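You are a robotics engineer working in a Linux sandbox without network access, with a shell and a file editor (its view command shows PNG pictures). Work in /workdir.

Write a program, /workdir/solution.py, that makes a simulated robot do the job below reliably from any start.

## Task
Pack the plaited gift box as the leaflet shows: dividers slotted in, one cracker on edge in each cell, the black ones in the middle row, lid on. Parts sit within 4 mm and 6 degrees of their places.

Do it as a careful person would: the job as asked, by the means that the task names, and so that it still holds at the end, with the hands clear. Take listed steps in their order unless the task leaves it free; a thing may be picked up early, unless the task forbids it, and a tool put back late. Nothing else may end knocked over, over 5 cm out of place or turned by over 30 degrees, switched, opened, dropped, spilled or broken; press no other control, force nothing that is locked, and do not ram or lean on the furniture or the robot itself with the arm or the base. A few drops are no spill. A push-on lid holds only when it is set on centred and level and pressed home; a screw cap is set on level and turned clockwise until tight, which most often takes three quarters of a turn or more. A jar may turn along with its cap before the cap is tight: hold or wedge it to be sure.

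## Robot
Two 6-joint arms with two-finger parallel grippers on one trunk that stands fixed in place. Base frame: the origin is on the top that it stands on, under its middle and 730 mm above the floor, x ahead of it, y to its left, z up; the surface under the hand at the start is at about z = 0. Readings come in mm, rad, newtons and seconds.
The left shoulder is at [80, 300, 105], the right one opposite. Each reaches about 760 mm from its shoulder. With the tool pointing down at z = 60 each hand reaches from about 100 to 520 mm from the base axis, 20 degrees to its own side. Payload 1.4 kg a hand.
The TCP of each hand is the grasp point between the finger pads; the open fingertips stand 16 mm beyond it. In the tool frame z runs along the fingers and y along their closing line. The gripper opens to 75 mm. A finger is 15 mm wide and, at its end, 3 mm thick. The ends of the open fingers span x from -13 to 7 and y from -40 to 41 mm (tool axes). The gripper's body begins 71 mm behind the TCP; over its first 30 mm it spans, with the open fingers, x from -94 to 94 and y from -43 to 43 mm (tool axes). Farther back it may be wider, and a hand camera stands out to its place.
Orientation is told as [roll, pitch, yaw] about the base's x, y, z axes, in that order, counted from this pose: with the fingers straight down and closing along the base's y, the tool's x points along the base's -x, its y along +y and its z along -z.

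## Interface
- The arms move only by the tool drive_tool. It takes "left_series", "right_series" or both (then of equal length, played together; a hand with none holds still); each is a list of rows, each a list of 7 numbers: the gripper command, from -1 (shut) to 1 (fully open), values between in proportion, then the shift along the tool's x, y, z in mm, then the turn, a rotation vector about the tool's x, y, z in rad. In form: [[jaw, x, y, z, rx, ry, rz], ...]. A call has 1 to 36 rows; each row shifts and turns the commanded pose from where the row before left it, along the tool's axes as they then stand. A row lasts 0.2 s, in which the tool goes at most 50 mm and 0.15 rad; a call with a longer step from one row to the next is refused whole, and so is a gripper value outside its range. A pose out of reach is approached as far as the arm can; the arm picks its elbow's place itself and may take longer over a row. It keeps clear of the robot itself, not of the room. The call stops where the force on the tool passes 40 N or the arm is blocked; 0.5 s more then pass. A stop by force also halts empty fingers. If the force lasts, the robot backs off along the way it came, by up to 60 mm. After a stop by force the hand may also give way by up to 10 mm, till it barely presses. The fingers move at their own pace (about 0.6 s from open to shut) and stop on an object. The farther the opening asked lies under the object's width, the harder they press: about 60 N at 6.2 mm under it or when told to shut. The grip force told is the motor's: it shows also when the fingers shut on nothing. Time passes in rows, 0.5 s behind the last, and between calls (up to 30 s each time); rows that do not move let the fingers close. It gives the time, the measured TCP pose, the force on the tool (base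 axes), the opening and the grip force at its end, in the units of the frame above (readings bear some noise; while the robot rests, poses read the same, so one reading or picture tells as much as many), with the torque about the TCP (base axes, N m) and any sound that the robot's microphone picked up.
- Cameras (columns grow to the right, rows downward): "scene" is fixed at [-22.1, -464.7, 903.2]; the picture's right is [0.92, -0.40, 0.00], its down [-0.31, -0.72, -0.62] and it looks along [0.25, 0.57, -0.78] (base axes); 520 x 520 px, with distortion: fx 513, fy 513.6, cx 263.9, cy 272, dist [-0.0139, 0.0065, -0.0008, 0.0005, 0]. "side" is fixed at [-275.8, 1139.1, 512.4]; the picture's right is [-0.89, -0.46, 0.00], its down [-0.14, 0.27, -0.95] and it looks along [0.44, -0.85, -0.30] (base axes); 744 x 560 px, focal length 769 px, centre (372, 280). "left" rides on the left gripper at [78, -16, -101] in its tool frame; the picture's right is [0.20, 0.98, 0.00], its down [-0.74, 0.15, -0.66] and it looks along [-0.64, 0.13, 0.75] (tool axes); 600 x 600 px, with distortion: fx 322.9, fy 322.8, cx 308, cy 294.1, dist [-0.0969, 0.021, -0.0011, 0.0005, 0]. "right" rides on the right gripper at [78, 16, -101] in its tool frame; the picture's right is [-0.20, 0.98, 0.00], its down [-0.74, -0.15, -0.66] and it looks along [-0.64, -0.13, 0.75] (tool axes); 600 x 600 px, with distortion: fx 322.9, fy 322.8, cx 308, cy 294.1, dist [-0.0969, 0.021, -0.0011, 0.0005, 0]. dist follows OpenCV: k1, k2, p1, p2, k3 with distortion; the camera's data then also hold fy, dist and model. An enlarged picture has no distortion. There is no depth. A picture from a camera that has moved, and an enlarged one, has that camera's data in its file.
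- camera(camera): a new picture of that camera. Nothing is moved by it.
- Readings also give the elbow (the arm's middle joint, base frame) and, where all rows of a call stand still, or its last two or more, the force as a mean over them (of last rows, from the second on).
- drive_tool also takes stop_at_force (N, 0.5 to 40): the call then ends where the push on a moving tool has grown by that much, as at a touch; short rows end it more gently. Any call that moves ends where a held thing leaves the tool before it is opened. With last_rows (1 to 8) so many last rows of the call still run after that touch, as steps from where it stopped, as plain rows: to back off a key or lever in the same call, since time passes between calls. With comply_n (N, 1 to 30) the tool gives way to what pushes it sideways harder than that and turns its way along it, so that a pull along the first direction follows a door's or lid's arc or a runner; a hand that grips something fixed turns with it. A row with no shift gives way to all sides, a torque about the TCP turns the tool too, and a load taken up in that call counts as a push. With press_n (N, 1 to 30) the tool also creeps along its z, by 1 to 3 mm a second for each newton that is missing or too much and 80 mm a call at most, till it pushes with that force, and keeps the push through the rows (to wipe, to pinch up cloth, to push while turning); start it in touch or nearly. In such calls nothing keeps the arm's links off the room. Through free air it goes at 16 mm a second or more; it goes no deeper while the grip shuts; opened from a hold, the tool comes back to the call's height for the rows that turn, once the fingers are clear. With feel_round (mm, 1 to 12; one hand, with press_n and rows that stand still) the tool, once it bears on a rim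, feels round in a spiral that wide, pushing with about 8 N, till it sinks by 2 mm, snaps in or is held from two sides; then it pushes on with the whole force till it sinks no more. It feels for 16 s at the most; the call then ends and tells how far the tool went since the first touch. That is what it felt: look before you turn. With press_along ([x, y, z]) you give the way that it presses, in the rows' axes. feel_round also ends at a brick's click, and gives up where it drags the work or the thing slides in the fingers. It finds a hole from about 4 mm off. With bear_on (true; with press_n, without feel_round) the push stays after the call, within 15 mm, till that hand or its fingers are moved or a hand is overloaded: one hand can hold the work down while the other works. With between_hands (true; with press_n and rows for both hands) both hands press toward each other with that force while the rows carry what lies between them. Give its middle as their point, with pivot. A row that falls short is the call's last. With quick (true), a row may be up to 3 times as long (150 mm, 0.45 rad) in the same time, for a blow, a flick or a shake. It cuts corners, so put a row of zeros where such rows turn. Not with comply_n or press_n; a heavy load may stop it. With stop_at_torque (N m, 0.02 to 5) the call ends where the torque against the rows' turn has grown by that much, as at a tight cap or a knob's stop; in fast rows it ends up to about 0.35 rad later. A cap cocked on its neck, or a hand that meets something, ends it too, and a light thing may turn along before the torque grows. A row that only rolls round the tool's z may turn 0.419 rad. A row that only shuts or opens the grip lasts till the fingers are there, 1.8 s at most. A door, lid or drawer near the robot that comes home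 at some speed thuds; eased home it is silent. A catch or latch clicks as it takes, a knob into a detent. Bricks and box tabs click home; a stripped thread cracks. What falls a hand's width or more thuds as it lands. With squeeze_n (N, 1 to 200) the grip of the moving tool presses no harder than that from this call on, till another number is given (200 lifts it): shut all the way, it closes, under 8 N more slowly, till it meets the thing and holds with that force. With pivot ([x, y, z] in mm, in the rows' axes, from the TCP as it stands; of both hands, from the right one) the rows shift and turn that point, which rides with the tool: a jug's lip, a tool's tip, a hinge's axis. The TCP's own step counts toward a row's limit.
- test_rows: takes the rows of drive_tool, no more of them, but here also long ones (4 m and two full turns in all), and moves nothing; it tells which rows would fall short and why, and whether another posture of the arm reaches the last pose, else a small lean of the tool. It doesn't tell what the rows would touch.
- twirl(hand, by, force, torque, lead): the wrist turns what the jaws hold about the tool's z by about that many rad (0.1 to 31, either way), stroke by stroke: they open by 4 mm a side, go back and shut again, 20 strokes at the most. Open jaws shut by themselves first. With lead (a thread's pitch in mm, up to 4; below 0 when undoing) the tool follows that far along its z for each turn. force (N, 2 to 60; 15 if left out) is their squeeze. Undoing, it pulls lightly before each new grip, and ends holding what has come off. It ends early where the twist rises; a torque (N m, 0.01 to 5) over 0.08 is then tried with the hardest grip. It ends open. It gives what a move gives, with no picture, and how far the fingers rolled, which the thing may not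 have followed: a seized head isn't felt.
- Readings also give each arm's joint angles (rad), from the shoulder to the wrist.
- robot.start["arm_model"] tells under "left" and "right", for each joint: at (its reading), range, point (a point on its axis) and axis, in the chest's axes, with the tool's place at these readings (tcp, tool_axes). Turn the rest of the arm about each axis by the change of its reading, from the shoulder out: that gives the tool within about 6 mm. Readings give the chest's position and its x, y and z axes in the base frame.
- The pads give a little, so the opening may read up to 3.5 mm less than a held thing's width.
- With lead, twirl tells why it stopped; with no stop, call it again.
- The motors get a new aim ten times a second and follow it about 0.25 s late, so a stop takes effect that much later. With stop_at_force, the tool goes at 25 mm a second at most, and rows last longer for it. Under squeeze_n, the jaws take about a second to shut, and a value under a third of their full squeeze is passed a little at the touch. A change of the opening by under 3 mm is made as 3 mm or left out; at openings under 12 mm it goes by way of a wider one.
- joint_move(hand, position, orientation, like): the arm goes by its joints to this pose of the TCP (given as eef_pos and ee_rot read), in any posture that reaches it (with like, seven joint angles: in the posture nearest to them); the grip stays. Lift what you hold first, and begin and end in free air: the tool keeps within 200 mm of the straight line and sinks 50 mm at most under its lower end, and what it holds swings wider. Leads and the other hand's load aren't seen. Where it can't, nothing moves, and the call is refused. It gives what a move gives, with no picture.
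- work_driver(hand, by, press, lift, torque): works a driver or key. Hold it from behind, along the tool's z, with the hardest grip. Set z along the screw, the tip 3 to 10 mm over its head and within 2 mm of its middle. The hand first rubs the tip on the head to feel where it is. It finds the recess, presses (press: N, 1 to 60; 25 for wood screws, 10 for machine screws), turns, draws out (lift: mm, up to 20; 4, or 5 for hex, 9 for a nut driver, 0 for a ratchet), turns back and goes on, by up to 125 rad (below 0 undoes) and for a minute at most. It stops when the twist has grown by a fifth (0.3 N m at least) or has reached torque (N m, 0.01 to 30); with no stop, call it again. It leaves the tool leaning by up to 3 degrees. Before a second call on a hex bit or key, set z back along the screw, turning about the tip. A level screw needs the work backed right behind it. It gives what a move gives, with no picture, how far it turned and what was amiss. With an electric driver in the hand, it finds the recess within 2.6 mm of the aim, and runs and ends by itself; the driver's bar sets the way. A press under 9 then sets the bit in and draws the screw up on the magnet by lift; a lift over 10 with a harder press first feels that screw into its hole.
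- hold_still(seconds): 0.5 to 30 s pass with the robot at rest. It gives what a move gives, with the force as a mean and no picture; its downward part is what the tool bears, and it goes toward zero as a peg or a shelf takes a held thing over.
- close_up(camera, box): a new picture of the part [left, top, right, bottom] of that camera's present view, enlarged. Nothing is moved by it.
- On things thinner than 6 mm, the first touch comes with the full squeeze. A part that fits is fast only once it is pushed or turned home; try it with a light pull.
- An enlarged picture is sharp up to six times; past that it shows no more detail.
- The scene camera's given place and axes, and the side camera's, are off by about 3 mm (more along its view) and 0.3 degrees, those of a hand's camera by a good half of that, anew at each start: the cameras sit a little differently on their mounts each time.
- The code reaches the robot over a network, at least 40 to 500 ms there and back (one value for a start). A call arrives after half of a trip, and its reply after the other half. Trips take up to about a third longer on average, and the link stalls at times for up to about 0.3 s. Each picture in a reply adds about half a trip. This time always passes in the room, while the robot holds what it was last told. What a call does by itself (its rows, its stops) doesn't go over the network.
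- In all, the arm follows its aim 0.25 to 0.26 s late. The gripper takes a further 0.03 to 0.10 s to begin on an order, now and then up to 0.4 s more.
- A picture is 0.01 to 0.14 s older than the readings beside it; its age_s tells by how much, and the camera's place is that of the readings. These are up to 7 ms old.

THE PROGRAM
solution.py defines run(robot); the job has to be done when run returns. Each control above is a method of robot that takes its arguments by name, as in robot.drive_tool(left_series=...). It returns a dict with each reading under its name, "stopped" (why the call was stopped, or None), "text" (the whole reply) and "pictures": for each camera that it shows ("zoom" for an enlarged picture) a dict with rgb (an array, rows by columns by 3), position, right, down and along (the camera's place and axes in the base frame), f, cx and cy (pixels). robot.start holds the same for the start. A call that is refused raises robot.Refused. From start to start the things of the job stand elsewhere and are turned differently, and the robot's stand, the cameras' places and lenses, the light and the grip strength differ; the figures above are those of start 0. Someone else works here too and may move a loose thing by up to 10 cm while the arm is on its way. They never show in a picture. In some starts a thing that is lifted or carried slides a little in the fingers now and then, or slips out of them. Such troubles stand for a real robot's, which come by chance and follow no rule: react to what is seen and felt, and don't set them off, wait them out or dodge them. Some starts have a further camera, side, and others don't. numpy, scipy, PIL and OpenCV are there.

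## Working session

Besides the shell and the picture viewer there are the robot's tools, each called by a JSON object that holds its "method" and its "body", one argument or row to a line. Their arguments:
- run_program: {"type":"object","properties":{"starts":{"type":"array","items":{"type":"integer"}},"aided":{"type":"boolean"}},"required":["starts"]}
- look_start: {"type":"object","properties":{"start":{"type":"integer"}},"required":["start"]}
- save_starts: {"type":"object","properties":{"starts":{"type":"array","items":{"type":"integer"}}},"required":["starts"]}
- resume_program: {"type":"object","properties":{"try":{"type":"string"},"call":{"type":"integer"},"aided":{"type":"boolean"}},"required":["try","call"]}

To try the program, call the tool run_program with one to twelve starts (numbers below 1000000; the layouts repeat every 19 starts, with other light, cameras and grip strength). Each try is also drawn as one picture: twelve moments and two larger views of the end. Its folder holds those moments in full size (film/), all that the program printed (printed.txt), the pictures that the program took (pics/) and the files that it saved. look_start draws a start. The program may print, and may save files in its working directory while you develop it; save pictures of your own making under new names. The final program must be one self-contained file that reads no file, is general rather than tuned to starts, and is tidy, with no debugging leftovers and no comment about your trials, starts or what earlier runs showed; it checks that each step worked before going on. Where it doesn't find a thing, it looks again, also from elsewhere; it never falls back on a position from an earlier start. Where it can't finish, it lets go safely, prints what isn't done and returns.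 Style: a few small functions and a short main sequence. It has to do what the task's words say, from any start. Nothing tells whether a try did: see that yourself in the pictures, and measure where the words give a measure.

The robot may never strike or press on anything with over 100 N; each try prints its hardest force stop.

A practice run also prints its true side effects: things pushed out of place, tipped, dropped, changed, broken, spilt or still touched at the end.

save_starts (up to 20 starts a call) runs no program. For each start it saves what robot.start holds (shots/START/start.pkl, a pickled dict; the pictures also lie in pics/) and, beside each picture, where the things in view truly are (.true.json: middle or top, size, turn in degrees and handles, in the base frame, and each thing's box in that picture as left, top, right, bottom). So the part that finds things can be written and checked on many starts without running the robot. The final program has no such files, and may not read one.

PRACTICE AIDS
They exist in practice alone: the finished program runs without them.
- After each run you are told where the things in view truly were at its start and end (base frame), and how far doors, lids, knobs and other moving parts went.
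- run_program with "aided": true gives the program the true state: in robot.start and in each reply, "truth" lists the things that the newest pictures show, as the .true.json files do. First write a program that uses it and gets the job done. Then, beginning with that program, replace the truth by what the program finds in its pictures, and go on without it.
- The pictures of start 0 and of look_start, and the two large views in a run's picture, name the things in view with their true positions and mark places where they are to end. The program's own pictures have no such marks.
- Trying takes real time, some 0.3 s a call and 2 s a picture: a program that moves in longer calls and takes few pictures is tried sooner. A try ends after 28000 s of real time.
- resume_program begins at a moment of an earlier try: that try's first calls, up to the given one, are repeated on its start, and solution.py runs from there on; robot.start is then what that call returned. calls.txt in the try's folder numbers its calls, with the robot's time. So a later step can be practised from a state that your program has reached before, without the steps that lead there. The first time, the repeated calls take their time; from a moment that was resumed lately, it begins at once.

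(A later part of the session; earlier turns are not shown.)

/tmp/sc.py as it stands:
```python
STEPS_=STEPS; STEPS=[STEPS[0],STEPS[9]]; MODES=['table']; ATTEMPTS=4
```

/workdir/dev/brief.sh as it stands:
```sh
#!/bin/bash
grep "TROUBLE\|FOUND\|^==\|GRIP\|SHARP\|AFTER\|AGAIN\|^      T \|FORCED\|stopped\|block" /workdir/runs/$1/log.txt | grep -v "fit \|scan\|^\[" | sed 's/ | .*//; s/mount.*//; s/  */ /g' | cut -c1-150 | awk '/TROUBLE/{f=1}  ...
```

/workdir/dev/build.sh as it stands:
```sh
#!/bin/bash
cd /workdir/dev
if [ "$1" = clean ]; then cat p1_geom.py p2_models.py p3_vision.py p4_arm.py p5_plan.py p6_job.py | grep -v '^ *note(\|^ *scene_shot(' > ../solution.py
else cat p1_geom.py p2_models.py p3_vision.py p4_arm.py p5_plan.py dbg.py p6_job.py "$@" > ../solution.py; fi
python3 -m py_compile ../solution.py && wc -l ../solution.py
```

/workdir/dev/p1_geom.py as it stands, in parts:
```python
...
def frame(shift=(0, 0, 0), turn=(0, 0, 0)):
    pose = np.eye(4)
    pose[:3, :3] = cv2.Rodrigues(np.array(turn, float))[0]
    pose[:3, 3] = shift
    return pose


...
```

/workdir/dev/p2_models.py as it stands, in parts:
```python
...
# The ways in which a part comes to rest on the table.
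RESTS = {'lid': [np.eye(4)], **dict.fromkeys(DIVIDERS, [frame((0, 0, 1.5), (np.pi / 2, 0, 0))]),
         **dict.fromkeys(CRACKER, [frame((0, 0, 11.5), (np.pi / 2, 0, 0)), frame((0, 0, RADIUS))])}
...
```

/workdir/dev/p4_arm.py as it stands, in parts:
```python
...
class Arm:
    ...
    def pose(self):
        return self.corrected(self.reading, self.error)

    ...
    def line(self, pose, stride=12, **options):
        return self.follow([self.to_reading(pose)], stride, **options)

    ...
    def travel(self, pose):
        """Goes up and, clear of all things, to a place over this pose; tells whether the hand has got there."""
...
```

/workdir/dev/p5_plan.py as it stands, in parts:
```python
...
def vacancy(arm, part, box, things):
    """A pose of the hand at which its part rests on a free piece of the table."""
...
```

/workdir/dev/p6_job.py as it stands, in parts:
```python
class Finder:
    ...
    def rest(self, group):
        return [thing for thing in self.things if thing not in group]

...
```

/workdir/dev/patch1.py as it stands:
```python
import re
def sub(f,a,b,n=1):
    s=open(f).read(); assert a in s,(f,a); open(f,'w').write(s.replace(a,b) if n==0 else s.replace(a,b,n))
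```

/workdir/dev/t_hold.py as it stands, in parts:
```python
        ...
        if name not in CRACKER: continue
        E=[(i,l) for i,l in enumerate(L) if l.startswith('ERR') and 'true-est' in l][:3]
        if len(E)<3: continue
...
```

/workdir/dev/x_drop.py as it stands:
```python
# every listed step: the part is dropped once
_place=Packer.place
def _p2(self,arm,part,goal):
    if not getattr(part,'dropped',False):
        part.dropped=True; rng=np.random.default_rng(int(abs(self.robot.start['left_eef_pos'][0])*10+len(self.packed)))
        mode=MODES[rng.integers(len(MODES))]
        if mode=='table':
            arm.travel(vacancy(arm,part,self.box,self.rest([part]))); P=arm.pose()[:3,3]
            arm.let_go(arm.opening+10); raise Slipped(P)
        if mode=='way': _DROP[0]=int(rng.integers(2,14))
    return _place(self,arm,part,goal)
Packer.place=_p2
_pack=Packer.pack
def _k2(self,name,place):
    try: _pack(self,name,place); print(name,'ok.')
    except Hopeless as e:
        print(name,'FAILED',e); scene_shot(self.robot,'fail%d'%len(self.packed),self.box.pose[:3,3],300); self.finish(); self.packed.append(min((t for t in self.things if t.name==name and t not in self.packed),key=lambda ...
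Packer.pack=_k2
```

{"method": "run_program", "body": {
  "starts": [136,138,139,140],
  "aided": true
}}

```text
start 136: the program ran to its end; ended at 404 s after 213 calls; force stops 0; side effects: none; picture: runs/056_start136/film.png
truly, at the start (base frame, mm): plaited lid middle [450.0, -299.0, 36.0], turned 100.0 degrees; long cream divider middle [464.0, 75.0, 27.0], turned -98.0 degrees; long cream divider middle [501.0, 70.0, 27.0], turned -98.0 degrees; short brown divider middle [426.0, 80.0, 27.0], turned -98.0 degrees; black fried cracker middle [134.0, 79.0, 38.0], turned -60.0 degrees; yellow fried cracker middle [183.0, 106.0, 38.0], turned -60.0 degrees; pink fried cracker middle [231.0, 134.0, 38.0], turned -60.0 degrees; pink fried cracker middle [198.0, -308.0, 38.0], turned -110.0 degrees; black fried cracker middle [251.0, -327.0, 38.0], turned -110.0 degrees; yellow fried cracker middle [304.0, -346.0, 38.0], turned -110.0 degrees; clear lid middle [445.0, 340.0, 13.0], turned -90.0 degrees; orange crank wheel middle [308.0, 295.0, 23.0], turned -90.0 degrees; white gear middle [320.0, 390.0, 6.0], turned -90.0 degrees; cooling stand middle [251.0, -327.0, 17.0], turned -110.0 degrees; brass bush middle [235.0, 320.0, 5.0], turned -90.0 degrees; red rubber pad middle [245.0, 395.0, 5.0], turned -90.0 degrees
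truly, at the end (base frame, mm): plaited lid middle [292.0, -81.0, 78.0], turned -90.0 degrees; long cream divider middle [308.0, -82.0, 32.0], turned -90.0 degrees; long cream divider middle [501.0, 70.0, 27.0], turned -98.0 degrees; short brown divider middle [426.0, 80.0, 27.0], turned -98.0 degrees; black fried cracker middle [134.0, 79.0, 38.0], turned -60.0 degrees; yellow fried cracker middle [183.0, 106.0, 38.0], turned -60.0 degrees; pink fried cracker middle [231.0, 134.0, 38.0], turned -60.0 degrees; pink fried cracker middle [198.0, -308.0, 38.0], turned -110.0 degrees; black fried cracker middle [251.0, -327.0, 38.0], turned -110.0 degrees; yellow fried cracker middle [304.0, -346.0, 38.0], turned -110.0 degrees
long slip@329,161,140; long ok.
lid slip@448,-278,173; lid the lid is not where it was; lid ok.

start 138: the program ran to its end; ended at 431 s after 253 calls; force stops 0; side effects: none; picture: runs/056_start138/film.png
truly, at the start (base frame, mm): plaited lid middle [436.0, -359.0, 36.0], turned -91.0 degrees; long cream divider middle [463.0, 155.0, 27.0], turned -96.0 degrees; long cream divider middle [501.0, 151.0, 27.0], turned -96.0 degrees; short brown divider middle [425.0, 159.0, 27.0], turned -96.0 degrees; black fried cracker middle [162.0, 143.0, 38.0], turned -115.0 degrees; yellow fried cracker middle [212.0, 119.0, 38.0], turned -115.0 degrees; pink fried cracker middle [263.0, 95.0, 38.0], turned -115.0 degrees; pink fried cracker middle [199.0, -292.0, 38.0], turned -95.0 degrees; black fried cracker middle [255.0, -297.0, 38.0], turned -95.0 degrees; yellow fried cracker middle [311.0, -302.0, 38.0], turned -95.0 degrees; clear lid middle [445.0, 340.0, 13.0], turned -90.0 degrees; orange crank wheel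 middle [308.0, 295.0, 23.0], turned -90.0 degrees; white gear middle [320.0, 390.0, 6.0], turned -90.0 degrees; cooling stand middle [255.0, -297.0, 17.0], turned -95.0 degrees; slotted block middle [463.0, 155.0, 9.0], turned -96.0 degrees; brass bush middle [235.0, 320.0, 5.0], turned -90.0 degrees
truly, at the end (base frame, mm): plaited lid middle [291.0, -81.0, 78.0], turned 89.0 degrees; long cream divider middle [308.0, -82.0, 32.0], turned -91.0 degrees; long cream divider middle [501.0, 151.0, 27.0], turned -97.0 degrees; short brown divider middle [425.0, 159.0, 27.0], turned -97.0 degrees; black fried cracker middle [162.0, 143.0, 38.0], turned -115.0 degrees; yellow fried cracker middle [212.0, 119.0, 38.0], turned -115.0 degrees; pink fried cracker middle [263.0, 95.0, 38.0], turned -115.0 degrees; pink fried cracker middle [199.0, -292.0, 38.0], turned -95.0 degrees; black fried cracker middle [255.0, -297.0, 38.0], turned -95.0 degrees; yellow fried cracker middle [311.0, -302.0, 38.0], turned -95.0 degrees
long slip@150,28,137; long ok.
lid slip@447,-315,167; lid ok.

start 139: the program ran to its end; ended at 402 s after 219 calls; force stops 0; side effects: none; picture: runs/056_start139/film.png
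truly, at the start (base frame, mm): plaited lid middle [431.0, -603.0, 36.0], turned -64.0 degrees; long cream divider middle [453.0, -160.0, 27.0], turned -121.0 degrees; long cream divider middle [486.0, -179.0, 27.0], turned -121.0 degrees; short brown divider middle [421.0, -140.0, 27.0], turned -121.0 degrees; black fried cracker middle [166.0, -141.0, 38.0], turned -97.0 degrees; yellow fried cracker middle [222.0, -148.0, 38.0], turned -97.0 degrees; pink fried cracker middle [277.0, -155.0, 38.0], turned -97.0 degrees; pink fried cracker middle [165.0, -576.0, 38.0], turned -121.0 degrees; black fried cracker middle [213.0, -605.0, 38.0], turned -121.0 degrees; yellow fried cracker middle [261.0, -633.0, 38.0], turned -121.0 degrees; blue gear bridge middle [405.0, 311.0, 19.0], turned -90.0 degrees; spinner base middle [295.0, 311.0, 77.0], turned -90.0 degrees; green axle cap middle [480.0, 240.0, 9.0], turned -90.0 degrees; plaited gift box middle [290.0, -380.0, 32.0], turned -90.0 degrees; small yellow gear middle [485.0, 170.0, 12.0], turned -90.0 degrees; slotted block middle [453.0, -160.0, 9.0], turned -121.0 degrees
truly, at the end (base frame, mm): plaited lid middle [291.0, -380.0, 78.0], turned -90.0 degrees; long cream divider middle [308.0, -381.0, 32.0], turned 90.0 degrees; long cream divider middle [485.0, -179.0, 27.0], turned -121.0 degrees; short brown divider middle [420.0, -140.0, 27.0], turned -121.0 degrees; black fried cracker middle [166.0, -141.0, 38.0], turned -97.0 degrees; yellow fried cracker middle [222.0, -148.0, 38.0], turned -97.0 degrees; pink fried cracker middle [277.0, -155.0, 38.0], turned -97.0 degrees; pink fried cracker middle [165.0, -576.0, 38.0], turned -121.0 degrees; black fried cracker middle [213.0, -605.0, 38.0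], turned -121.0 degrees; yellow fried cracker middle [261.0, -633.0, 38.0], turned -121.0 degrees
long slip@449,-420,140; long ok.
lid the lid is not where it was; lid slip@388,-584,159; lid ok.

start 140: the program ran to its end; ended at 447 s after 259 calls; force stops 0; side effects: none; picture: runs/056_start140/film.png
truly, at the start (base frame, mm): plaited lid middle [461.0, -299.0, 36.0], turned -87.0 degrees; long cream divider middle [441.0, 134.0, 27.0], turned -79.0 degrees; long cream divider middle [478.0, 141.0, 27.0], turned -79.0 degrees; short brown divider middle [404.0, 127.0, 27.0], turned -79.0 degrees; black fried cracker middle [182.0, 162.0, 38.0], turned -96.0 degrees; yellow fried cracker middle [237.0, 156.0, 38.0], turned -96.0 degrees; pink fried cracker middle [293.0, 150.0, 38.0], turned -96.0 degrees; pink fried cracker middle [233.0, -325.0, 38.0], turned -57.0 degrees; black fried cracker middle [280.0, -294.0, 38.0], turned -57.0 degrees; yellow fried cracker middle [327.0, -263.0, 38.0], turned -57.0 degrees; clear lid middle [445.0, 340.0, 13.0], turned -90.0 degrees; orange crank wheel middle [308.0, 295.0, 23.0], turned -90.0 degrees; cooling stand middle [280.0, -294.0, 17.0], turned -57.0 degrees; white gear middle [320.0, 390.0, 6.0], turned -90.0 degrees; brass bush middle [235.0, 320.0, 5.0], turned -90.0 degrees; slotted block middle [441.0, 134.0, 9.0], turned -79.0 degrees
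truly, at the end (base frame, mm): plaited lid middle [291.0, -81.0, 78.0], turned 90.0 degrees; long cream divider middle [308.0, -80.0, 32.0], turned -90.0 degrees; long cream divider middle [478.0, 141.0, 27.0], turned -79.0 degrees; short brown divider middle [403.0, 127.0, 27.0], turned -79.0 degrees; black fried cracker middle [182.0, 162.0, 38.0], turned -96.0 degrees; yellow fried cracker middle [237.0, 156.0, 38.0], turned -96.0 degrees; pink fried cracker middle [293.0, 150.0, 38.0], turned -96.0 degrees; pink fried cracker middle [233.0, -325.0, 38.0], turned -57.0 degrees; black fried cracker middle [280.0, -294.0, 38.0], turned -57.0 degrees; yellow fried cracker middle [327.0, -263.0, 38.0], turned -57.0 degrees
long slip@152,32,145; long ok.
lid slip@449,-249,168; lid ok.
```

```bash
cd /workdir; for s in 136 138 139 140; do echo "--- $s"; dev/brief.sh 056_start$s 60 | grep -v "^ T [^l]" | awk '/^ T /{t=$0; next} {if(t)print t; t=""; print}' | sed 's/z-row//; s/true-est/te/' | cut -c1-100 | head -$([ $s = 136 ] && echo 24 || echo 11); done
```

```text
--- 136
TROUBLE long slip@329,161,140
 T long(55,233,22)y0 t1
FOUND long h[9, 10, 11] in long at [ 52.2 233.2 22.2]  [ 2. 17. -99.] te [-2.8 -0.3 0.1] y0 t1
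FOUND long h[12, 13, 14] in long at [ 51.3 234.4 24.5]  [ 3. -18. 98.] te [-3.8 1.7 -2.1] y0 t1
SHARP [np.float64(2.32), np.float64(2.16)] [340.4 156.6 24.4] [-0. 0. 1.] te [-3.1 -0. -2.4] y0 t1
== long left True [-0.2 0. -1. ] 23 [340.4 155.9 2.4] [-0. 0. 1.]
GRIP [ 0.3 -0.4 -0.6 -0.3 0.3 0. ] 
 T long(17,-1,32)y-90 t0 box(0,-1,32)y-90 t0
AFTER 0.38 [-0.3 -0. 0.1 0.4 -0. 0. ] te [0.3 0.7 0.4] y0 t0
== lid right True [-0.2 0. -1. ] 36 [ 447.7 -295.7 0. ] [0. 0. 1.]
GRIP [-0. 0.3 -1.1 0.1 -0.1 -0.1] 
TROUBLE lid slip@448,-278,173
 T lid(153,-205,36)y178 t0
FOUND lid h[46, 47, 48] in lid at [ 146.5 -200.7 36.9]  [ 0. 4. 100.] te [ 6.4 -3.6 -0.8] y-2 t0
FOUND lid h[49, 50, 51] in lid at [ 153.6 -204.2 35.5]  [ 0. 0. 100.] te [-0.6 0.2 0.5] y-2 t0
SHARP [np.float64(0.71), np.float64(0.44)] [ 439.3 -278.4 36. ] [-0. -0. 1.] te [ 2.3 -2. 0. ] y-2 t
== lid right True [ 0.1 0. -1. ] 36 [ 439.3 -278.4 0.5] [0. 0. 1.]
TROUBLE lid the lid is not where it was
== lid right True [-0.3 0. -0.9] 36 [ 440.2 -280.8 0. ] [-0. 0. 1.]
GRIP [-0.8 0.7 -0.8 0.1 0.2 -0.1] 
 T lid(2,-1,78)y-90 t0
AFTER 0.44 [ 0.9 1.3 0.6 0.8 -0.1 0.2] te [-0.9 0.2 0.9] y0 t0
--- 138
TROUBLE long slip@150,28,137
 T long(-150,83,22)y-150 t0
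FOUND long h[10, 11, 12] in long at [-151.3 86.6 25.3]  [ -6. -18. -98.] te [-0.3 4.4 2.5] y30 t0
FOUND long h[13, 14, 15] in long at [-150.4 85.5 23.4]  [ 4. -27. 96.] te [ 0.8 2.7 -0.7] y30 t0
SHARP [np.float64(2.02), np.float64(1.85)] [133.3 13.5 25.8] [ 0. -0. 1.] te [-0.3 4.1 -3.7] y30 t0
== long left True [ 0.3 0. -1. ] 23 [132.7 13.8 3.8] [ 0. -0. 1.]
GRIP [-0.8 -0.4 -1.5 0.1 0.3 -0.1] 
AGAIN
AGAIN
AGAIN
 T long(18,-2,32)y-91 t0
--- 139
TROUBLE long slip@449,-420,140
 T long(170,-35,22)y-179 t0 long(195,201,27)y-121 t0 short(130,240,27)y-121 t0 cooling(-77,-225,17)y
FOUND long h[10, 11, 12] in long at [169.3 -36.5 23.3]  [ -3. -19. -98.] te [ 0.8 -1.2 1.5] y1 t0
FOUND long h[13, 14, 15] in long at [168.6 -35. 23.1]  [-3. 23. 97.] te [ 1.4 -0.2 -1. ] y1 t0
SHARP [np.float64(1.6), np.float64(1.48)] [ 461. -420.1 22.5] [ 0. -0. 1.] te [ 1.3 3.6 -0.4] y1 t0
== long right True [ 0.2 0. -1. ] 23 [ 461. -420.6 0.5] [-0. 0. 1.]
GRIP [-0.2 0.8 -0.3 -0. -0. 0.2] 
 T long(18,-1,32)y90 t0
AFTER 0.32 [-0.2 -0.1 0.1 -0.1 -0. -0.1] te [1.2 0.6 0.4] y0 t0
== lid right True [ 0.2 0. -1. ] 36 [ 432.1 -608.1 0. ] [0. 0. 1.]
 T lid(120,-320,36)y-63 t0
--- 140
TROUBLE long slip@152,32,145
 T long(-140,109,22)y-150 t0 short(113,207,27)y-79 t0 slotted(150,214,9)y-79 t0
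FOUND long h[9, 10, 11] in long at [-140.7 107.3 22.6]  [ 2. -18. 98.] te [-1.4 -1. -0.8] y30 t0
FOUND long h[12, 13, 14] in long at [-141.7 108.3 23. ]  [ -3. -29. 96.] te [-1.7 0.6 -0.9] y30 t0
SHARP [np.float64(2.2), np.float64(2.02)] [146.4 24. 23.9] [-0. -0. 1.] te [-0.8 2.4 -1.8] y30 t0
== long left True [ 0.3 0. -1. ] 23 [146. 24.8 1.9] [ 0. -0. 1.]
GRIP [-0. -0.3 0.5 0.1 0.1 -0.1] 
AGAIN
AGAIN
AGAIN
 T long(18,0,32)y-90 t0
```

```bash
cd /workdir; awk '/FOUND lid h\[49/{f=1} f{print} /lid is not where/{exit}' runs/056_start136/log.txt | grep -v "fing\|^      T" | cut -c1-120; grep SHARP runs/056_start1{38,39,40}/log.txt | tail -n +1 | cut -d: -f2 | sed 's/np.float64//g' | cut -c1-100;  awk '/SHARP/{f=1} f{print} /AFTER/{if(f)exit}' runs/056_start140/log.txt | grep "ERR\|AGAIN" | sed 's/  */ /g' | grep -B2 AGAIN | cut -c1-100
```

```text
FOUND lid h[49, 50, 51] in lid at [ 153.6 -204.2   35.5] z-row [  0.   0. 100.] true-est [-0.6  0.2  0.5] y-2 t0 | li0.9
   fit 049 lid            sc 0.30 n 404 d [-14.1  -3.4   0.2] [-0.   0.  -1.7]
   fit 050 lid            sc 0.21 n 809 d [11.5  5.1  0.2] [0.  0.  0.9]
   fit 051 lid            sc 0.31 n 748 d [-0.2  0.9  0.1] [0.  0.  0.1]
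   fit 049 lid            sc 0.19 n 416 d [ 3.1 -6.7  0. ] [-0. -0. -1.]
   fit 050 lid            sc 0.22 n 806 d [-3.   2.9 -0. ] [-0.  -0.  -0.3]
   fit 051 lid            sc 0.31 n 749 d [-0.2  3.5  0. ] [-0.   0.   1.1]
   fit 049 lid            sc 0.33 n 183 d [ 2.3  0.9 -0. ] [ 0.  -0.  -1.6]
   fit 050 lid            sc 0.13 n 497 d [0.2 5.4 0. ] [0.  0.  0.6]
   fit 051 lid            sc 0.16 n 490 d [ -6.9 -13.   -0.1] [ 0.  -0.   0.2]
   fit 049 lid            sc 0.20 n 173 d [-6.3 -0.2 -0. ] [ 0. -0. -1.]
   fit 050 lid            sc 0.09 n 603 d [-0.9 -3.5  0. ] [0.  0.  0.3]
   fit 051 lid            sc 0.15 n 491 d [6.5 3.5 0. ] [-0.   0.   0.8]
SHARP [np.float64(0.71), np.float64(0.44)] [ 439.3 -278.4   36. ] [-0. -0.  1.] true-est [ 2.3 -2.   0. ] y-2 t0
== lid right True [ 0.1  0.  -1. ] 36 [ 439.3 -278.4    0.5] [0. 0. 1.]
  r t290 n23 sum [-61.1  32.3  44.4] at [ 433.  -278.3  115.3] F [-0.7, 0.3, 0.8] op 74.7 0.2  
  r t290 n1 sum [0. 0. 0.] at [ 434.  -277.9  115.3] F [-0.7, -1.1, -0.9] op 35.6 0.1  
   fit 052 lid            sc 0.21 n 431 d [-2.7 -0.   5.9] [-0.7 -0.1 -0.9]
  r t292 n1 sum [0. 0. 0.] at [ 434.  -277.9  115.3] F [-1.0, -0.1, -1.0] op 35.6 0.1  
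  r t294 n6 sum [ -4.3   1.9 -39.7] at [ 433.9 -277.9  155.2] F [-1.8, 0.7, -1.6] op 35.6 0.0  
TROUBLE lid the lid is not where it was
SHARP [(2.02), (1.85)] [133.3  13.5  25.8] [ 0. -0.  1.] true-est [-0.3  4.1 -3.7] y30 t0
SHARP [(0.7), (0.34)] [ 454.6 -311.8   35.8] [-0.  0.  1.] true-est [-1.3  0.9  0.2] y-2 t0
SHARP [(1.6), (1.48)] [ 461.  -420.1   22.5] [ 0. -0.  1.] true-est [ 1.3  3.6 -0.4] y1 t0
SHARP [(1.37), (0.41)] [ 394.9 -605.4   36.5] [ 0. -0.  1.] true-est [ 0.3 -0.2 -0.5] y10 t0
SHARP [(2.2), (2.02)] [146.4  24.   23.9] [-0. -0.  1.] true-est [-0.8  2.4 -1.8] y30 t0
SHARP [(1.24), (0.49)] [ 454.  -251.5   36.6] [ 0. -0.  1.] true-est [-3.6  0.8 -0.6] y-1 t0
ERR 43 [-0.2 -0.8 3.8 -0.2 -1.4 -0.1] true-est [ 2.9 0.2 -0.3] y0 t1
ERR 39 [-0.2 -0.7 9.1 0.2 -0.7 0.1] true-est [ 2.6 0.3 -1.6] y0 t0
AGAIN
--
ERR 47 [-0.3 0.3 1.9 -0.1 0.1 0.1] true-est [ 1.4 1.2 -2.4] y0 t0
ERR 43 [-0.3 0.4 5.1 0.1 -0.4 0. ] true-est [ 1.6 0.1 -2.6] y0 t1
AGAIN
--
ERR 47 [ 0.6 -0.1 2.8 0.2 -0.5 -0.1] true-est [ 1.7 0.7 -2.3] y0 t1
ERR 43 [ 2. 0.7 6.1 0.6 -1. -0.1] true-est [ 1.5 0.9 -2.6] y0 t1
AGAIN
```

```bash
cd /workdir/dev; cat > /tmp/p.py <<'EOF'
from patch1 import sub
sub('p2_models.py',"[frame((0, 0, 1.5), (np.pi / 2, 0, 0))]),","[frame((0, 0, 1.5), (np.pi / 2, 0, 0)), np.eye(4)]),")
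sub('x_drop.py',"if not getattr(part,'dropped',False):","if not getattr(part,'dropped',False) and len(self.packed) in WHICH:")
sub('x_drop.py',"arm.travel(vacancy(arm,part,self.box,self.rest([part]))); P=arm.pose()[:3,3]","arm.travel(vacancy(arm,part,self.box,self.rest([part]))); arm.line(arm.pose()@frame(turn=(rng.choice([-1,1])*ROLL,0,0))); P=arm.pose()[:3,3]")
EOF
PYTHONPATH=. python3 /tmp/p.py; echo "STEPS_=STEPS; STEPS=STEPS[:4]; MODES=['table']; ATTEMPTS=4; WHICH=(0,2,3); ROLL=0.35" > /tmp/sc.py; ./build.sh x_drop.py /tmp/sc.py
```

```text
1469 ../solution.py
```

{"method": "run_program", "body": {
  "starts": [141,142,143,144],
  "aided": true
}}

```text
start 141: the program crashed; ended at 272 s after 124 calls; force stops 0; side effects: gf long0 is still touched; picture: runs/057_start141/film.png
truly, at the start (base frame, mm): plaited lid middle [446.0, -130.0, 36.0], turned -93.0 degrees; long cream divider middle [449.0, 124.0, 27.0], turned -101.0 degrees; long cream divider middle [486.0, 116.0, 27.0], turned -101.0 degrees; short brown divider middle [411.0, 131.0, 27.0], turned -101.0 degrees; black fried cracker middle [232.0, 200.0, 38.0], turned -122.0 degrees; yellow fried cracker middle [280.0, 170.0, 38.0], turned -122.0 degrees; pink fried cracker middle [327.0, 140.0, 38.0], turned -122.0 degrees; pink fried cracker middle [204.0, -206.0, 38.0], turned -106.0 degrees; black fried cracker middle [258.0, -221.0, 38.0], turned -106.0 degrees; yellow fried cracker middle [312.0, -237.0, 38.0], turned -106.0 degrees; orange crank wheel middle [308.0, 345.0, 23.0], turned -90.0 degrees; clear lid middle [445.0, 390.0, 13.0], turned -90.0 degrees; cooling stand middle [258.0, -221.0, 17.0], turned -106.0 degrees; white gear middle [320.0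, 440.0, 6.0], turned -90.0 degrees; cooling stand middle [280.0, 170.0, 17.0], turned -122.0 degrees; slotted block middle [449.0, 124.0, 9.0], turned -101.0 degrees
truly, at the end (base frame, mm): plaited lid middle [446.0, -130.0, 36.0], turned -93.0 degrees; long cream divider middle [270.0, 46.0, 192.0], turned -128.0 degrees; long cream divider middle [486.0, 116.0, 27.0], turned -102.0 degrees; short brown divider middle [411.0, 132.0, 27.0], turned -102.0 degrees; black fried cracker middle [232.0, 200.0, 38.0], turned -122.0 degrees; yellow fried cracker middle [280.0, 170.0, 38.0], turned -122.0 degrees; pink fried cracker middle [327.0, 140.0, 38.0], turned -122.0 degrees; pink fried cracker middle [204.0, -206.0, 38.0], turned -106.0 degrees; black fried cracker middle [258.0, -221.0, 38.0], turned -106.0 degrees; yellow fried cracker middle [312.0, -237.0, 38.0], turned -106.0 degrees; cooling stand middle [280.0, 170.0, 17.0], turned -122.0 degrees; plaited gift box middle [290.0, -30.0, 32.0], turned -90.0 degrees; slotted block middle [448.0, 124.0, 9.0], turned -102.0 degrees; orange crank wheel middle [308.0, 345.0, 23.0], turned -90.0 degrees; brass bush middle [235.0, 370.0, 5.0], turned -90.0 degrees; cooling stand middle [258.0, -221.0, 17.0], turned -106.0 degrees
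long slip@149,105,135; long the hand does not get near; Traceback (most recent call last):
  File "<frozen runpy>", line 203, in _run_module_as_main
  File "<frozen runpy>", line 88, in _run_code
  File "solution.py", line 1446, in run
    packer.pack(name, place)
    ~~~~~~~~~~~^^^^^^^^^^^^^
  File "solution.py", line 1465, in _k2
    try: _pack(self,name,place); print(name,'ok.')
         ~~~~~^^^^^^^^^^^^^^^^^
  File "solution.py", line 1420, in pack
    self.fetch(part, goal, attempt)
    ~~~~~~~~~~^^^^^^^^^^^^^^^^^^^^^
  File "solution.py", line 1305, in fetch
    self.pick(part, *plan([self.other(giver)], part, goal, obstacles, BERTH, attempt))
    ~~~~~~~~~^^^^^^^^^^^^^^^^^^^^^^^^^^^^^^^^^^^^^^^^^^^^^^^^^^^^^^^^^^^^^^^^^^^^^^^^^
  File "solution.py", line 1280, in pick
    self.approach(arm, part, option.grip, 90 if giver else 34)
    ~~~~~~~~~~~~~^^^^^^^^^^^^^^^^^^^^^^^^^^^^^^^^^^^^^^^^^^^^^
  File "solution.py", line 1237, in approach
    self.home(arm, part, ROUGH)
    ~~~~~~~~~^^^^^^^^^^^^^^^^^^
  File "solution.py", line 1128, in home
    return self.sight(arm, part.holder, spread)
           ~~~~~~~~~~^^^^^^^^^^^^^^^^^^^^^^^^^^
  File "solution.py", line 1116, in sight
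    if not self.register(arm, view, group, spread, LEAST_SCORE[holder.name] * (1 if spread is ROUGH else 0.7)):
           ~~~~~~~~~~~~~^^^^^^^^^^^^^^^^^^^^^^^^^^^^^^^^^^^^^^^^^^^^^^^^^^^^^^^^^^^^^^^^^^^^^^^^^^^^^^^^^^^^^^
  File "solution.py", line 1106, in register
    motion, score = fit(view, group, self.rest(group), frame(view.pose[:3, 3]), spread, tries=5 if spread is ROUGH else 2)
                    ~~~^^^^^^^^^^^^^^^^^^^^^^^^^^^^^^^^^^^^^^^^^^^^^^^^^^^^^^^^^^^^^^^^^^^^^^^^^^^^^^^^^^^^^^^^^^^^^^^^^^^
  File "solution.py", line 971, in fit
    _pk.dump(dict(n=view.n,pose=view.pose,lens=view.lens,clear=np.packbits(view.clear),group=pk(group),others=pk(others),pivot=pivot,spread=spread,a=a,k=k,M=M,sc=sc,png=cv2.imencode('.png',view.rgb)[1] if view.k==1 else None),open('fits.pkl','ab'))
                                                                                             ~~^^^^^^^
  File "solution.py", line 970, in <lambda>
    pk=lambda L:[(t.name,nm[id(t.shape)],t.pose) for t in L]
                         ~~^^^^^^^^^^^^^
KeyError: 140456999014864

start 142: the program crashed; ended at 239 s after 103 calls; force stops 0; side effects: gf long0 is still touched; picture: runs/057_start142/film.png
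truly, at the start (base frame, mm): plaited lid middle [442.0, -306.0, 36.0], turned -97.0 degrees; long cream divider middle [453.0, 121.0, 27.0], turned -88.0 degrees; long cream divider middle [491.0, 122.0, 27.0], turned -88.0 degrees; short brown divider middle [415.0, 119.0, 27.0], turned -88.0 degrees; black fried cracker middle [134.0, 72.0, 38.0], turned -81.0 degrees; yellow fried cracker middle [190.0, 80.0, 38.0], turned -81.0 degrees; pink fried cracker middle [245.0, 89.0, 38.0], turned -81.0 degrees; pink fried cracker middle [220.0, -317.0, 38.0], turned -66.0 degrees; black fried cracker middle [271.0, -294.0, 38.0], turned -66.0 degrees; yellow fried cracker middle [322.0, -271.0, 38.0], turned -66.0 degrees; clear lid middle [445.0, 340.0, 13.0], turned -90.0 degrees; orange crank wheel middle [308.0, 295.0, 23.0], turned -90.0 degrees; white gear middle [320.0, 390.0, 6.0], turned -90.0 degrees; cooling stand middle [271.0, -294.0, 17.0], turned -66.0 degrees; brass bush middle [235.0, 320.0, 5.0], turned -90.0 degrees; slotted block middle [453.0, 121.0, 9.0], turned -88.0 degrees
truly, at the end (base frame, mm): plaited lid middle [442.0, -306.0, 36.0], turned -97.0 degrees; long cream divider middle [298.0, -80.0, 186.0], turned 51.0 degrees; long cream divider middle [491.0, 122.0, 27.0], turned -88.0 degrees; short brown divider middle [415.0, 119.0, 27.0], turned -88.0 degrees; black fried cracker middle [134.0, 72.0, 38.0], turned -81.0 degrees; yellow fried cracker middle [190.0, 80.0, 38.0], turned -81.0 degrees; pink fried cracker middle [245.0, 89.0, 38.0], turned -81.0 degrees; pink fried cracker middle [220.0, -317.0, 38.0], turned -66.0 degrees; black fried cracker middle [271.0, -294.0, 38.0], turned -66.0 degrees; yellow fried cracker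 middle [322.0, -271.0, 38.0], turned -66.0 degrees; plaited gift box middle [290.0, -80.0, 32.0], turned -90.0 degrees; cooling stand middle [190.0, 80.0, 17.0], turned -81.0 degrees; slotted block middle [453.0, 121.0, 9.0], turned -88.0 degrees; cooling stand middle [271.0, -294.0, 17.0], turned -66.0 degrees; leaflet middle [639.0, -80.0, 133.0], turned -90.0 degrees; orange crank wheel middle [308.0, 295.0, 23.0], turned -90.0 degrees
long slip@309,152,142; Traceback (most recent call last):
  File "<frozen runpy>", line 203, in _run_module_as_main
  File "<frozen runpy>", line 88, in _run_code
  File "solution.py", line 1446, in run
    packer.pack(name, place)
    ~~~~~~~~~~~^^^^^^^^^^^^^
  File "solution.py", line 1465, in _k2
    try: _pack(self,name,place); print(name,'ok.')
         ~~~~~^^^^^^^^^^^^^^^^^
  File "solution.py", line 1420, in pack
    self.fetch(part, goal, attempt)
    ~~~~~~~~~~^^^^^^^^^^^^^^^^^^^^^
  File "solution.py", line 1305, in fetch
    self.pick(part, *plan([self.other(giver)], part, goal, obstacles, BERTH, attempt))
    ~~~~~~~~~^^^^^^^^^^^^^^^^^^^^^^^^^^^^^^^^^^^^^^^^^^^^^^^^^^^^^^^^^^^^^^^^^^^^^^^^^
  File "solution.py", line 1280, in pick
    self.approach(arm, part, option.grip, 90 if giver else 34)
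    ~~~~~~~~~~~~~^^^^^^^^^^^^^^^^^^^^^^^^^^^^^^^^^^^^^^^^^^^^^
  File "solution.py", line 1237, in approach
    self.home(arm, part, ROUGH)
    ~~~~~~~~~^^^^^^^^^^^^^^^^^^
  File "solution.py", line 1128, in home
    return self.sight(arm, part.holder, spread)
           ~~~~~~~~~~^^^^^^^^^^^^^^^^^^^^^^^^^^
  File "solution.py", line 1116, in sight
    if not self.register(arm, view, group, spread, LEAST_SCORE[holder.name] * (1 if spread is ROUGH else 0.7)):
           ~~~~~~~~~~~~~^^^^^^^^^^^^^^^^^^^^^^^^^^^^^^^^^^^^^^^^^^^^^^^^^^^^^^^^^^^^^^^^^^^^^^^^^^^^^^^^^^^^^^
  File "solution.py", line 1106, in register
    motion, score = fit(view, group, self.rest(group), frame(view.pose[:3, 3]), spread, tries=5 if spread is ROUGH else 2)
                    ~~~^^^^^^^^^^^^^^^^^^^^^^^^^^^^^^^^^^^^^^^^^^^^^^^^^^^^^^^^^^^^^^^^^^^^^^^^^^^^^^^^^^^^^^^^^^^^^^^^^^^
  File "solution.py", line 971, in fit
    _pk.dump(dict(n=view.n,pose=view.pose,lens=view.lens,clear=np.packbits(view.clear),group=pk(group),others=pk(others),pivot=pivot,spread=spread,a=a,k=k,M=M,sc=sc,png=cv2.imencode('.png',view.rgb)[1] if view.k==1 else None),open('fits.pkl','ab'))
                                                                                             ~~^^^^^^^
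  File "solution.py", line 970, in <lambda>
    pk=lambda L:[(t.name,nm[id(t.shape)],t.pose) for t in L]
                         ~~^^^^^^^^^^^^^
KeyError: 140473991781072

start 143: the program crashed; ended at 251 s after 93 calls; force stops 0; side effects: gf long0 is still touched; picture: runs/057_start143/film.png
truly, at the start (base frame, mm): plaited lid middle [446.0, -217.0, 36.0], turned -96.0 degrees; long cream divider middle [459.0, 114.0, 27.0], turned -80.0 degrees; long cream divider middle [496.0, 121.0, 27.0], turned -80.0 degrees; short brown divider middle [421.0, 108.0, 27.0], turned -80.0 degrees; black fried cracker middle [139.0, 152.0, 38.0], turned -58.0 degrees; yellow fried cracker middle [186.0, 182.0, 38.0], turned -58.0 degrees; pink fried cracker middle [234.0, 212.0, 38.0], turned -58.0 degrees; pink fried cracker middle [180.0, -187.0, 38.0], turned -120.0 degrees; black fried cracker middle [229.0, -215.0, 38.0], turned -120.0 degrees; yellow fried cracker middle [277.0, -243.0, 38.0], turned -120.0 degrees; orange crank wheel middle [308.0, 345.0, 23.0], turned -90.0 degrees; clear lid middle [445.0, 390.0, 13.0], turned -90.0 degrees; white gear middle [320.0, 440.0, 6.0], turned -90.0 degrees; brass bush middle [235.0, 370.0, 5.0], turned -90.0 degrees; cooling stand middle [229.0, -215.0, 17.0], turned -120.0 degrees; slotted block middle [459.0, 114.0, 9.0], turned -80.0 degrees
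truly, at the end (base frame, mm): plaited lid middle [446.0, -217.0, 36.0], turned -96.0 degrees; long cream divider middle [220.0, -139.0, 181.0], turned -149.0 degrees; long cream divider middle [496.0, 121.0, 27.0], turned -80.0 degrees; short brown divider middle [421.0, 108.0, 27.0], turned -80.0 degrees; black fried cracker middle [139.0, 152.0, 38.0], turned -58.0 degrees; yellow fried cracker middle [186.0, 182.0, 38.0], turned -58.0 degrees; pink fried cracker middle [234.0, 212.0, 38.0], turned -58.0 degrees; pink fried cracker middle [180.0, -187.0, 38.0], turned -120.0 degrees; black fried cracker middle [229.0, -215.0, 38.0], turned -120.0 degrees; yellow fried cracker middle [277.0, -243.0, 38.0], turned -120.0 degrees; plaited gift box middle [290.0, -30.0, 32.0], turned -90.0 degrees; cooling stand middle [229.0, -215.0, 17.0], turned -120.0 degrees; cooling stand middle [186.0, 182.0, 17.0], turned -58.0 degrees; slotted block middle [459.0, 114.0, 9.0], turned -80.0 degrees; leaflet middle [639.0, -30.0, 133.0], turned -90.0 degrees
long slip@350,205,140; Traceback (most recent call last):
  File "<frozen runpy>", line 203, in _run_module_as_main
  File "<frozen runpy>", line 88, in _run_code
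  File "solution.py", line 1446, in run
    packer.pack(name, place)
    ~~~~~~~~~~~^^^^^^^^^^^^^
  File "solution.py", line 1465, in _k2
    try: _pack(self,name,place); print(name,'ok.')
         ~~~~~^^^^^^^^^^^^^^^^^
  File "solution.py", line 1420, in pack
    self.fetch(part, goal, attempt)
    ~~~~~~~~~~^^^^^^^^^^^^^^^^^^^^^
  File "solution.py", line 1305, in fetch
    self.pick(part, *plan([self.other(giver)], part, goal, obstacles, BERTH, attempt))
    ~~~~~~~~~^^^^^^^^^^^^^^^^^^^^^^^^^^^^^^^^^^^^^^^^^^^^^^^^^^^^^^^^^^^^^^^^^^^^^^^^^
  File "solution.py", line 1280, in pick
    self.approach(arm, part, option.grip, 90 if giver else 34)
    ~~~~~~~~~~~~~^^^^^^^^^^^^^^^^^^^^^^^^^^^^^^^^^^^^^^^^^^^^^
  File "solution.py", line 1237, in approach
    self.home(arm, part, ROUGH)
    ~~~~~~~~~^^^^^^^^^^^^^^^^^^
  File "solution.py", line 1128, in home
    return self.sight(arm, part.holder, spread)
           ~~~~~~~~~~^^^^^^^^^^^^^^^^^^^^^^^^^^
  File "solution.py", line 1116, in sight
    if not self.register(arm, view, group, spread, LEAST_SCORE[holder.name] * (1 if spread is ROUGH else 0.7)):
           ~~~~~~~~~~~~~^^^^^^^^^^^^^^^^^^^^^^^^^^^^^^^^^^^^^^^^^^^^^^^^^^^^^^^^^^^^^^^^^^^^^^^^^^^^^^^^^^^^^^
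  File "solution.py", line 1106, in register
    motion, score = fit(view, group, self.rest(group), frame(view.pose[:3, 3]), spread, tries=5 if spread is ROUGH else 2)
                    ~~~^^^^^^^^^^^^^^^^^^^^^^^^^^^^^^^^^^^^^^^^^^^^^^^^^^^^^^^^^^^^^^^^^^^^^^^^^^^^^^^^^^^^^^^^^^^^^^^^^^^
  File "solution.py", line 971, in fit
    _pk.dump(dict(n=view.n,pose=view.pose,lens=view.lens,clear=np.packbits(view.clear),group=pk(group),others=pk(others),pivot=pivot,spread=spread,a=a,k=k,M=M,sc=sc,png=cv2.imencode('.png',view.rgb)[1] if view.k==1 else None),open('fits.pkl','ab'))
                                                                                             ~~^^^^^^^
  File "solution.py", line 970, in <lambda>
    pk=lambda L:[(t.name,nm[id(t.shape)],t.pose) for t in L]
                         ~~^^^^^^^^^^^^^
KeyError: 140152378971728

start 144: the program crashed; ended at 365 s after 183 calls; force stops 0; side effects: gf long0 is still touched; picture: runs/057_start144/film.png
truly, at the start (base frame, mm): plaited lid middle [472.0, -98.0, 36.0], turned -91.0 degrees; long cream divider middle [451.0, 209.0, 27.0], turned -100.0 degrees; long cream divider middle [489.0, 203.0, 27.0], turned -100.0 degrees; short brown divider middle [414.0, 216.0, 27.0], turned -100.0 degrees; black fried cracker middle [127.0, 131.0, 38.0], turned -68.0 degrees; yellow fried cracker middle [179.0, 152.0, 38.0], turned -68.0 degrees; pink fried cracker middle [231.0, 173.0, 38.0], turned -68.0 degrees; pink fried cracker middle [246.0, -217.0, 38.0], turned -97.0 degrees; black fried cracker middle [302.0, -224.0, 38.0], turned -97.0 degrees; yellow fried cracker middle [358.0, -230.0, 38.0], turned -97.0 degrees; orange crank wheel middle [308.0, 345.0, 23.0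], turned -90.0 degrees; slotted block middle [451.0, 209.0, 9.0], turned -100.0 degrees; clear lid middle [445.0, 390.0, 13.0], turned -90.0 degrees; cooling stand middle [302.0, -224.0, 17.0], turned -97.0 degrees; white gear middle [320.0, 440.0, 6.0], turned -90.0 degrees; brass bush middle [235.0, 370.0, 5.0], turned -90.0 degrees
truly, at the end (base frame, mm): plaited lid middle [472.0, -98.0, 36.0], turned -91.0 degrees; long cream divider middle [278.0, 39.0, 184.0], turned -124.0 degrees; long cream divider middle [489.0, 203.0, 27.0], turned -99.0 degrees; short brown divider middle [414.0, 216.0, 27.0], turned -100.0 degrees; black fried cracker middle [127.0, 131.0, 39.0], turned -68.0 degrees; yellow fried cracker middle [179.0, 152.0, 39.0], turned -68.0 degrees; pink fried cracker middle [231.0, 173.0, 39.0], turned -68.0 degrees; pink fried cracker middle [246.0, -217.0, 38.0], turned -97.0 degrees; black fried cracker middle [302.0, -224.0, 38.0], turned -97.0 degrees; yellow fried cracker middle [358.0, -230.0, 38.0], turned -97.0 degrees; plaited gift box middle [290.0, -30.0, 32.0], turned -90.0 degrees; cooling stand middle [179.0, 152.0, 17.0], turned -68.0 degrees; slotted block middle [451.0, 209.0, 9.0], turned -99.0 degrees; orange crank wheel middle [308.0, 345.0, 23.0], turned -90.0 degrees; brass bush middle [235.0, 370.0, 5.0], turned -90.0 degrees; cooling stand middle [302.0, -224.0, 17.0], turned -97.0 degrees
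long slip@309,212,141; long the fingers shut on nothing; Traceback (most recent call last):
  File "<frozen runpy>", line 203, in _run_module_as_main
  File "<frozen runpy>", line 88, in _run_code
  File "solution.py", line 1446, in run
    packer.pack(name, place)
    ~~~~~~~~~~~^^^^^^^^^^^^^
  File "solution.py", line 1465, in _k2
    try: _pack(self,name,place); print(name,'ok.')
         ~~~~~^^^^^^^^^^^^^^^^^
  File "solution.py", line 1420, in pack
    self.fetch(part, goal, attempt)
    ~~~~~~~~~~^^^^^^^^^^^^^^^^^^^^^
  File "solution.py", line 1305, in fetch
    self.pick(part, *plan([self.other(giver)], part, goal, obstacles, BERTH, attempt))
    ~~~~~~~~~^^^^^^^^^^^^^^^^^^^^^^^^^^^^^^^^^^^^^^^^^^^^^^^^^^^^^^^^^^^^^^^^^^^^^^^^^
  File "solution.py", line 1280, in pick
    self.approach(arm, part, option.grip, 90 if giver else 34)
    ~~~~~~~~~~~~~^^^^^^^^^^^^^^^^^^^^^^^^^^^^^^^^^^^^^^^^^^^^^
  File "solution.py", line 1237, in approach
    self.home(arm, part, ROUGH)
    ~~~~~~~~~^^^^^^^^^^^^^^^^^^
  File "solution.py", line 1128, in home
    return self.sight(arm, part.holder, spread)
           ~~~~~~~~~~^^^^^^^^^^^^^^^^^^^^^^^^^^
  File "solution.py", line 1116, in sight
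    if not self.register(arm, view, group, spread, LEAST_SCORE[holder.name] * (1 if spread is ROUGH else 0.7)):
           ~~~~~~~~~~~~~^^^^^^^^^^^^^^^^^^^^^^^^^^^^^^^^^^^^^^^^^^^^^^^^^^^^^^^^^^^^^^^^^^^^^^^^^^^^^^^^^^^^^^
  File "solution.py", line 1106, in register
    motion, score = fit(view, group, self.rest(group), frame(view.pose[:3, 3]), spread, tries=5 if spread is ROUGH else 2)
                    ~~~^^^^^^^^^^^^^^^^^^^^^^^^^^^^^^^^^^^^^^^^^^^^^^^^^^^^^^^^^^^^^^^^^^^^^^^^^^^^^^^^^^^^^^^^^^^^^^^^^^^
  File "solution.py", line 971, in fit
    _pk.dump(dict(n=view.n,pose=view.pose,lens=view.lens,clear=np.packbits(view.clear),group=pk(group),others=pk(others),pivot=pivot,spread=spread,a=a,k=k,M=M,sc=sc,png=cv2.imencode('.png',view.rgb)[1] if view.k==1 else None),open('fits.pkl','ab'))
                                                                                             ~~^^^^^^^
  File "solution.py", line 970, in <lambda>
    pk=lambda L:[(t.name,nm[id(t.shape)],t.pose) for t in L]
                         ~~^^^^^^^^^^^^^
KeyError: 139634888168144
```

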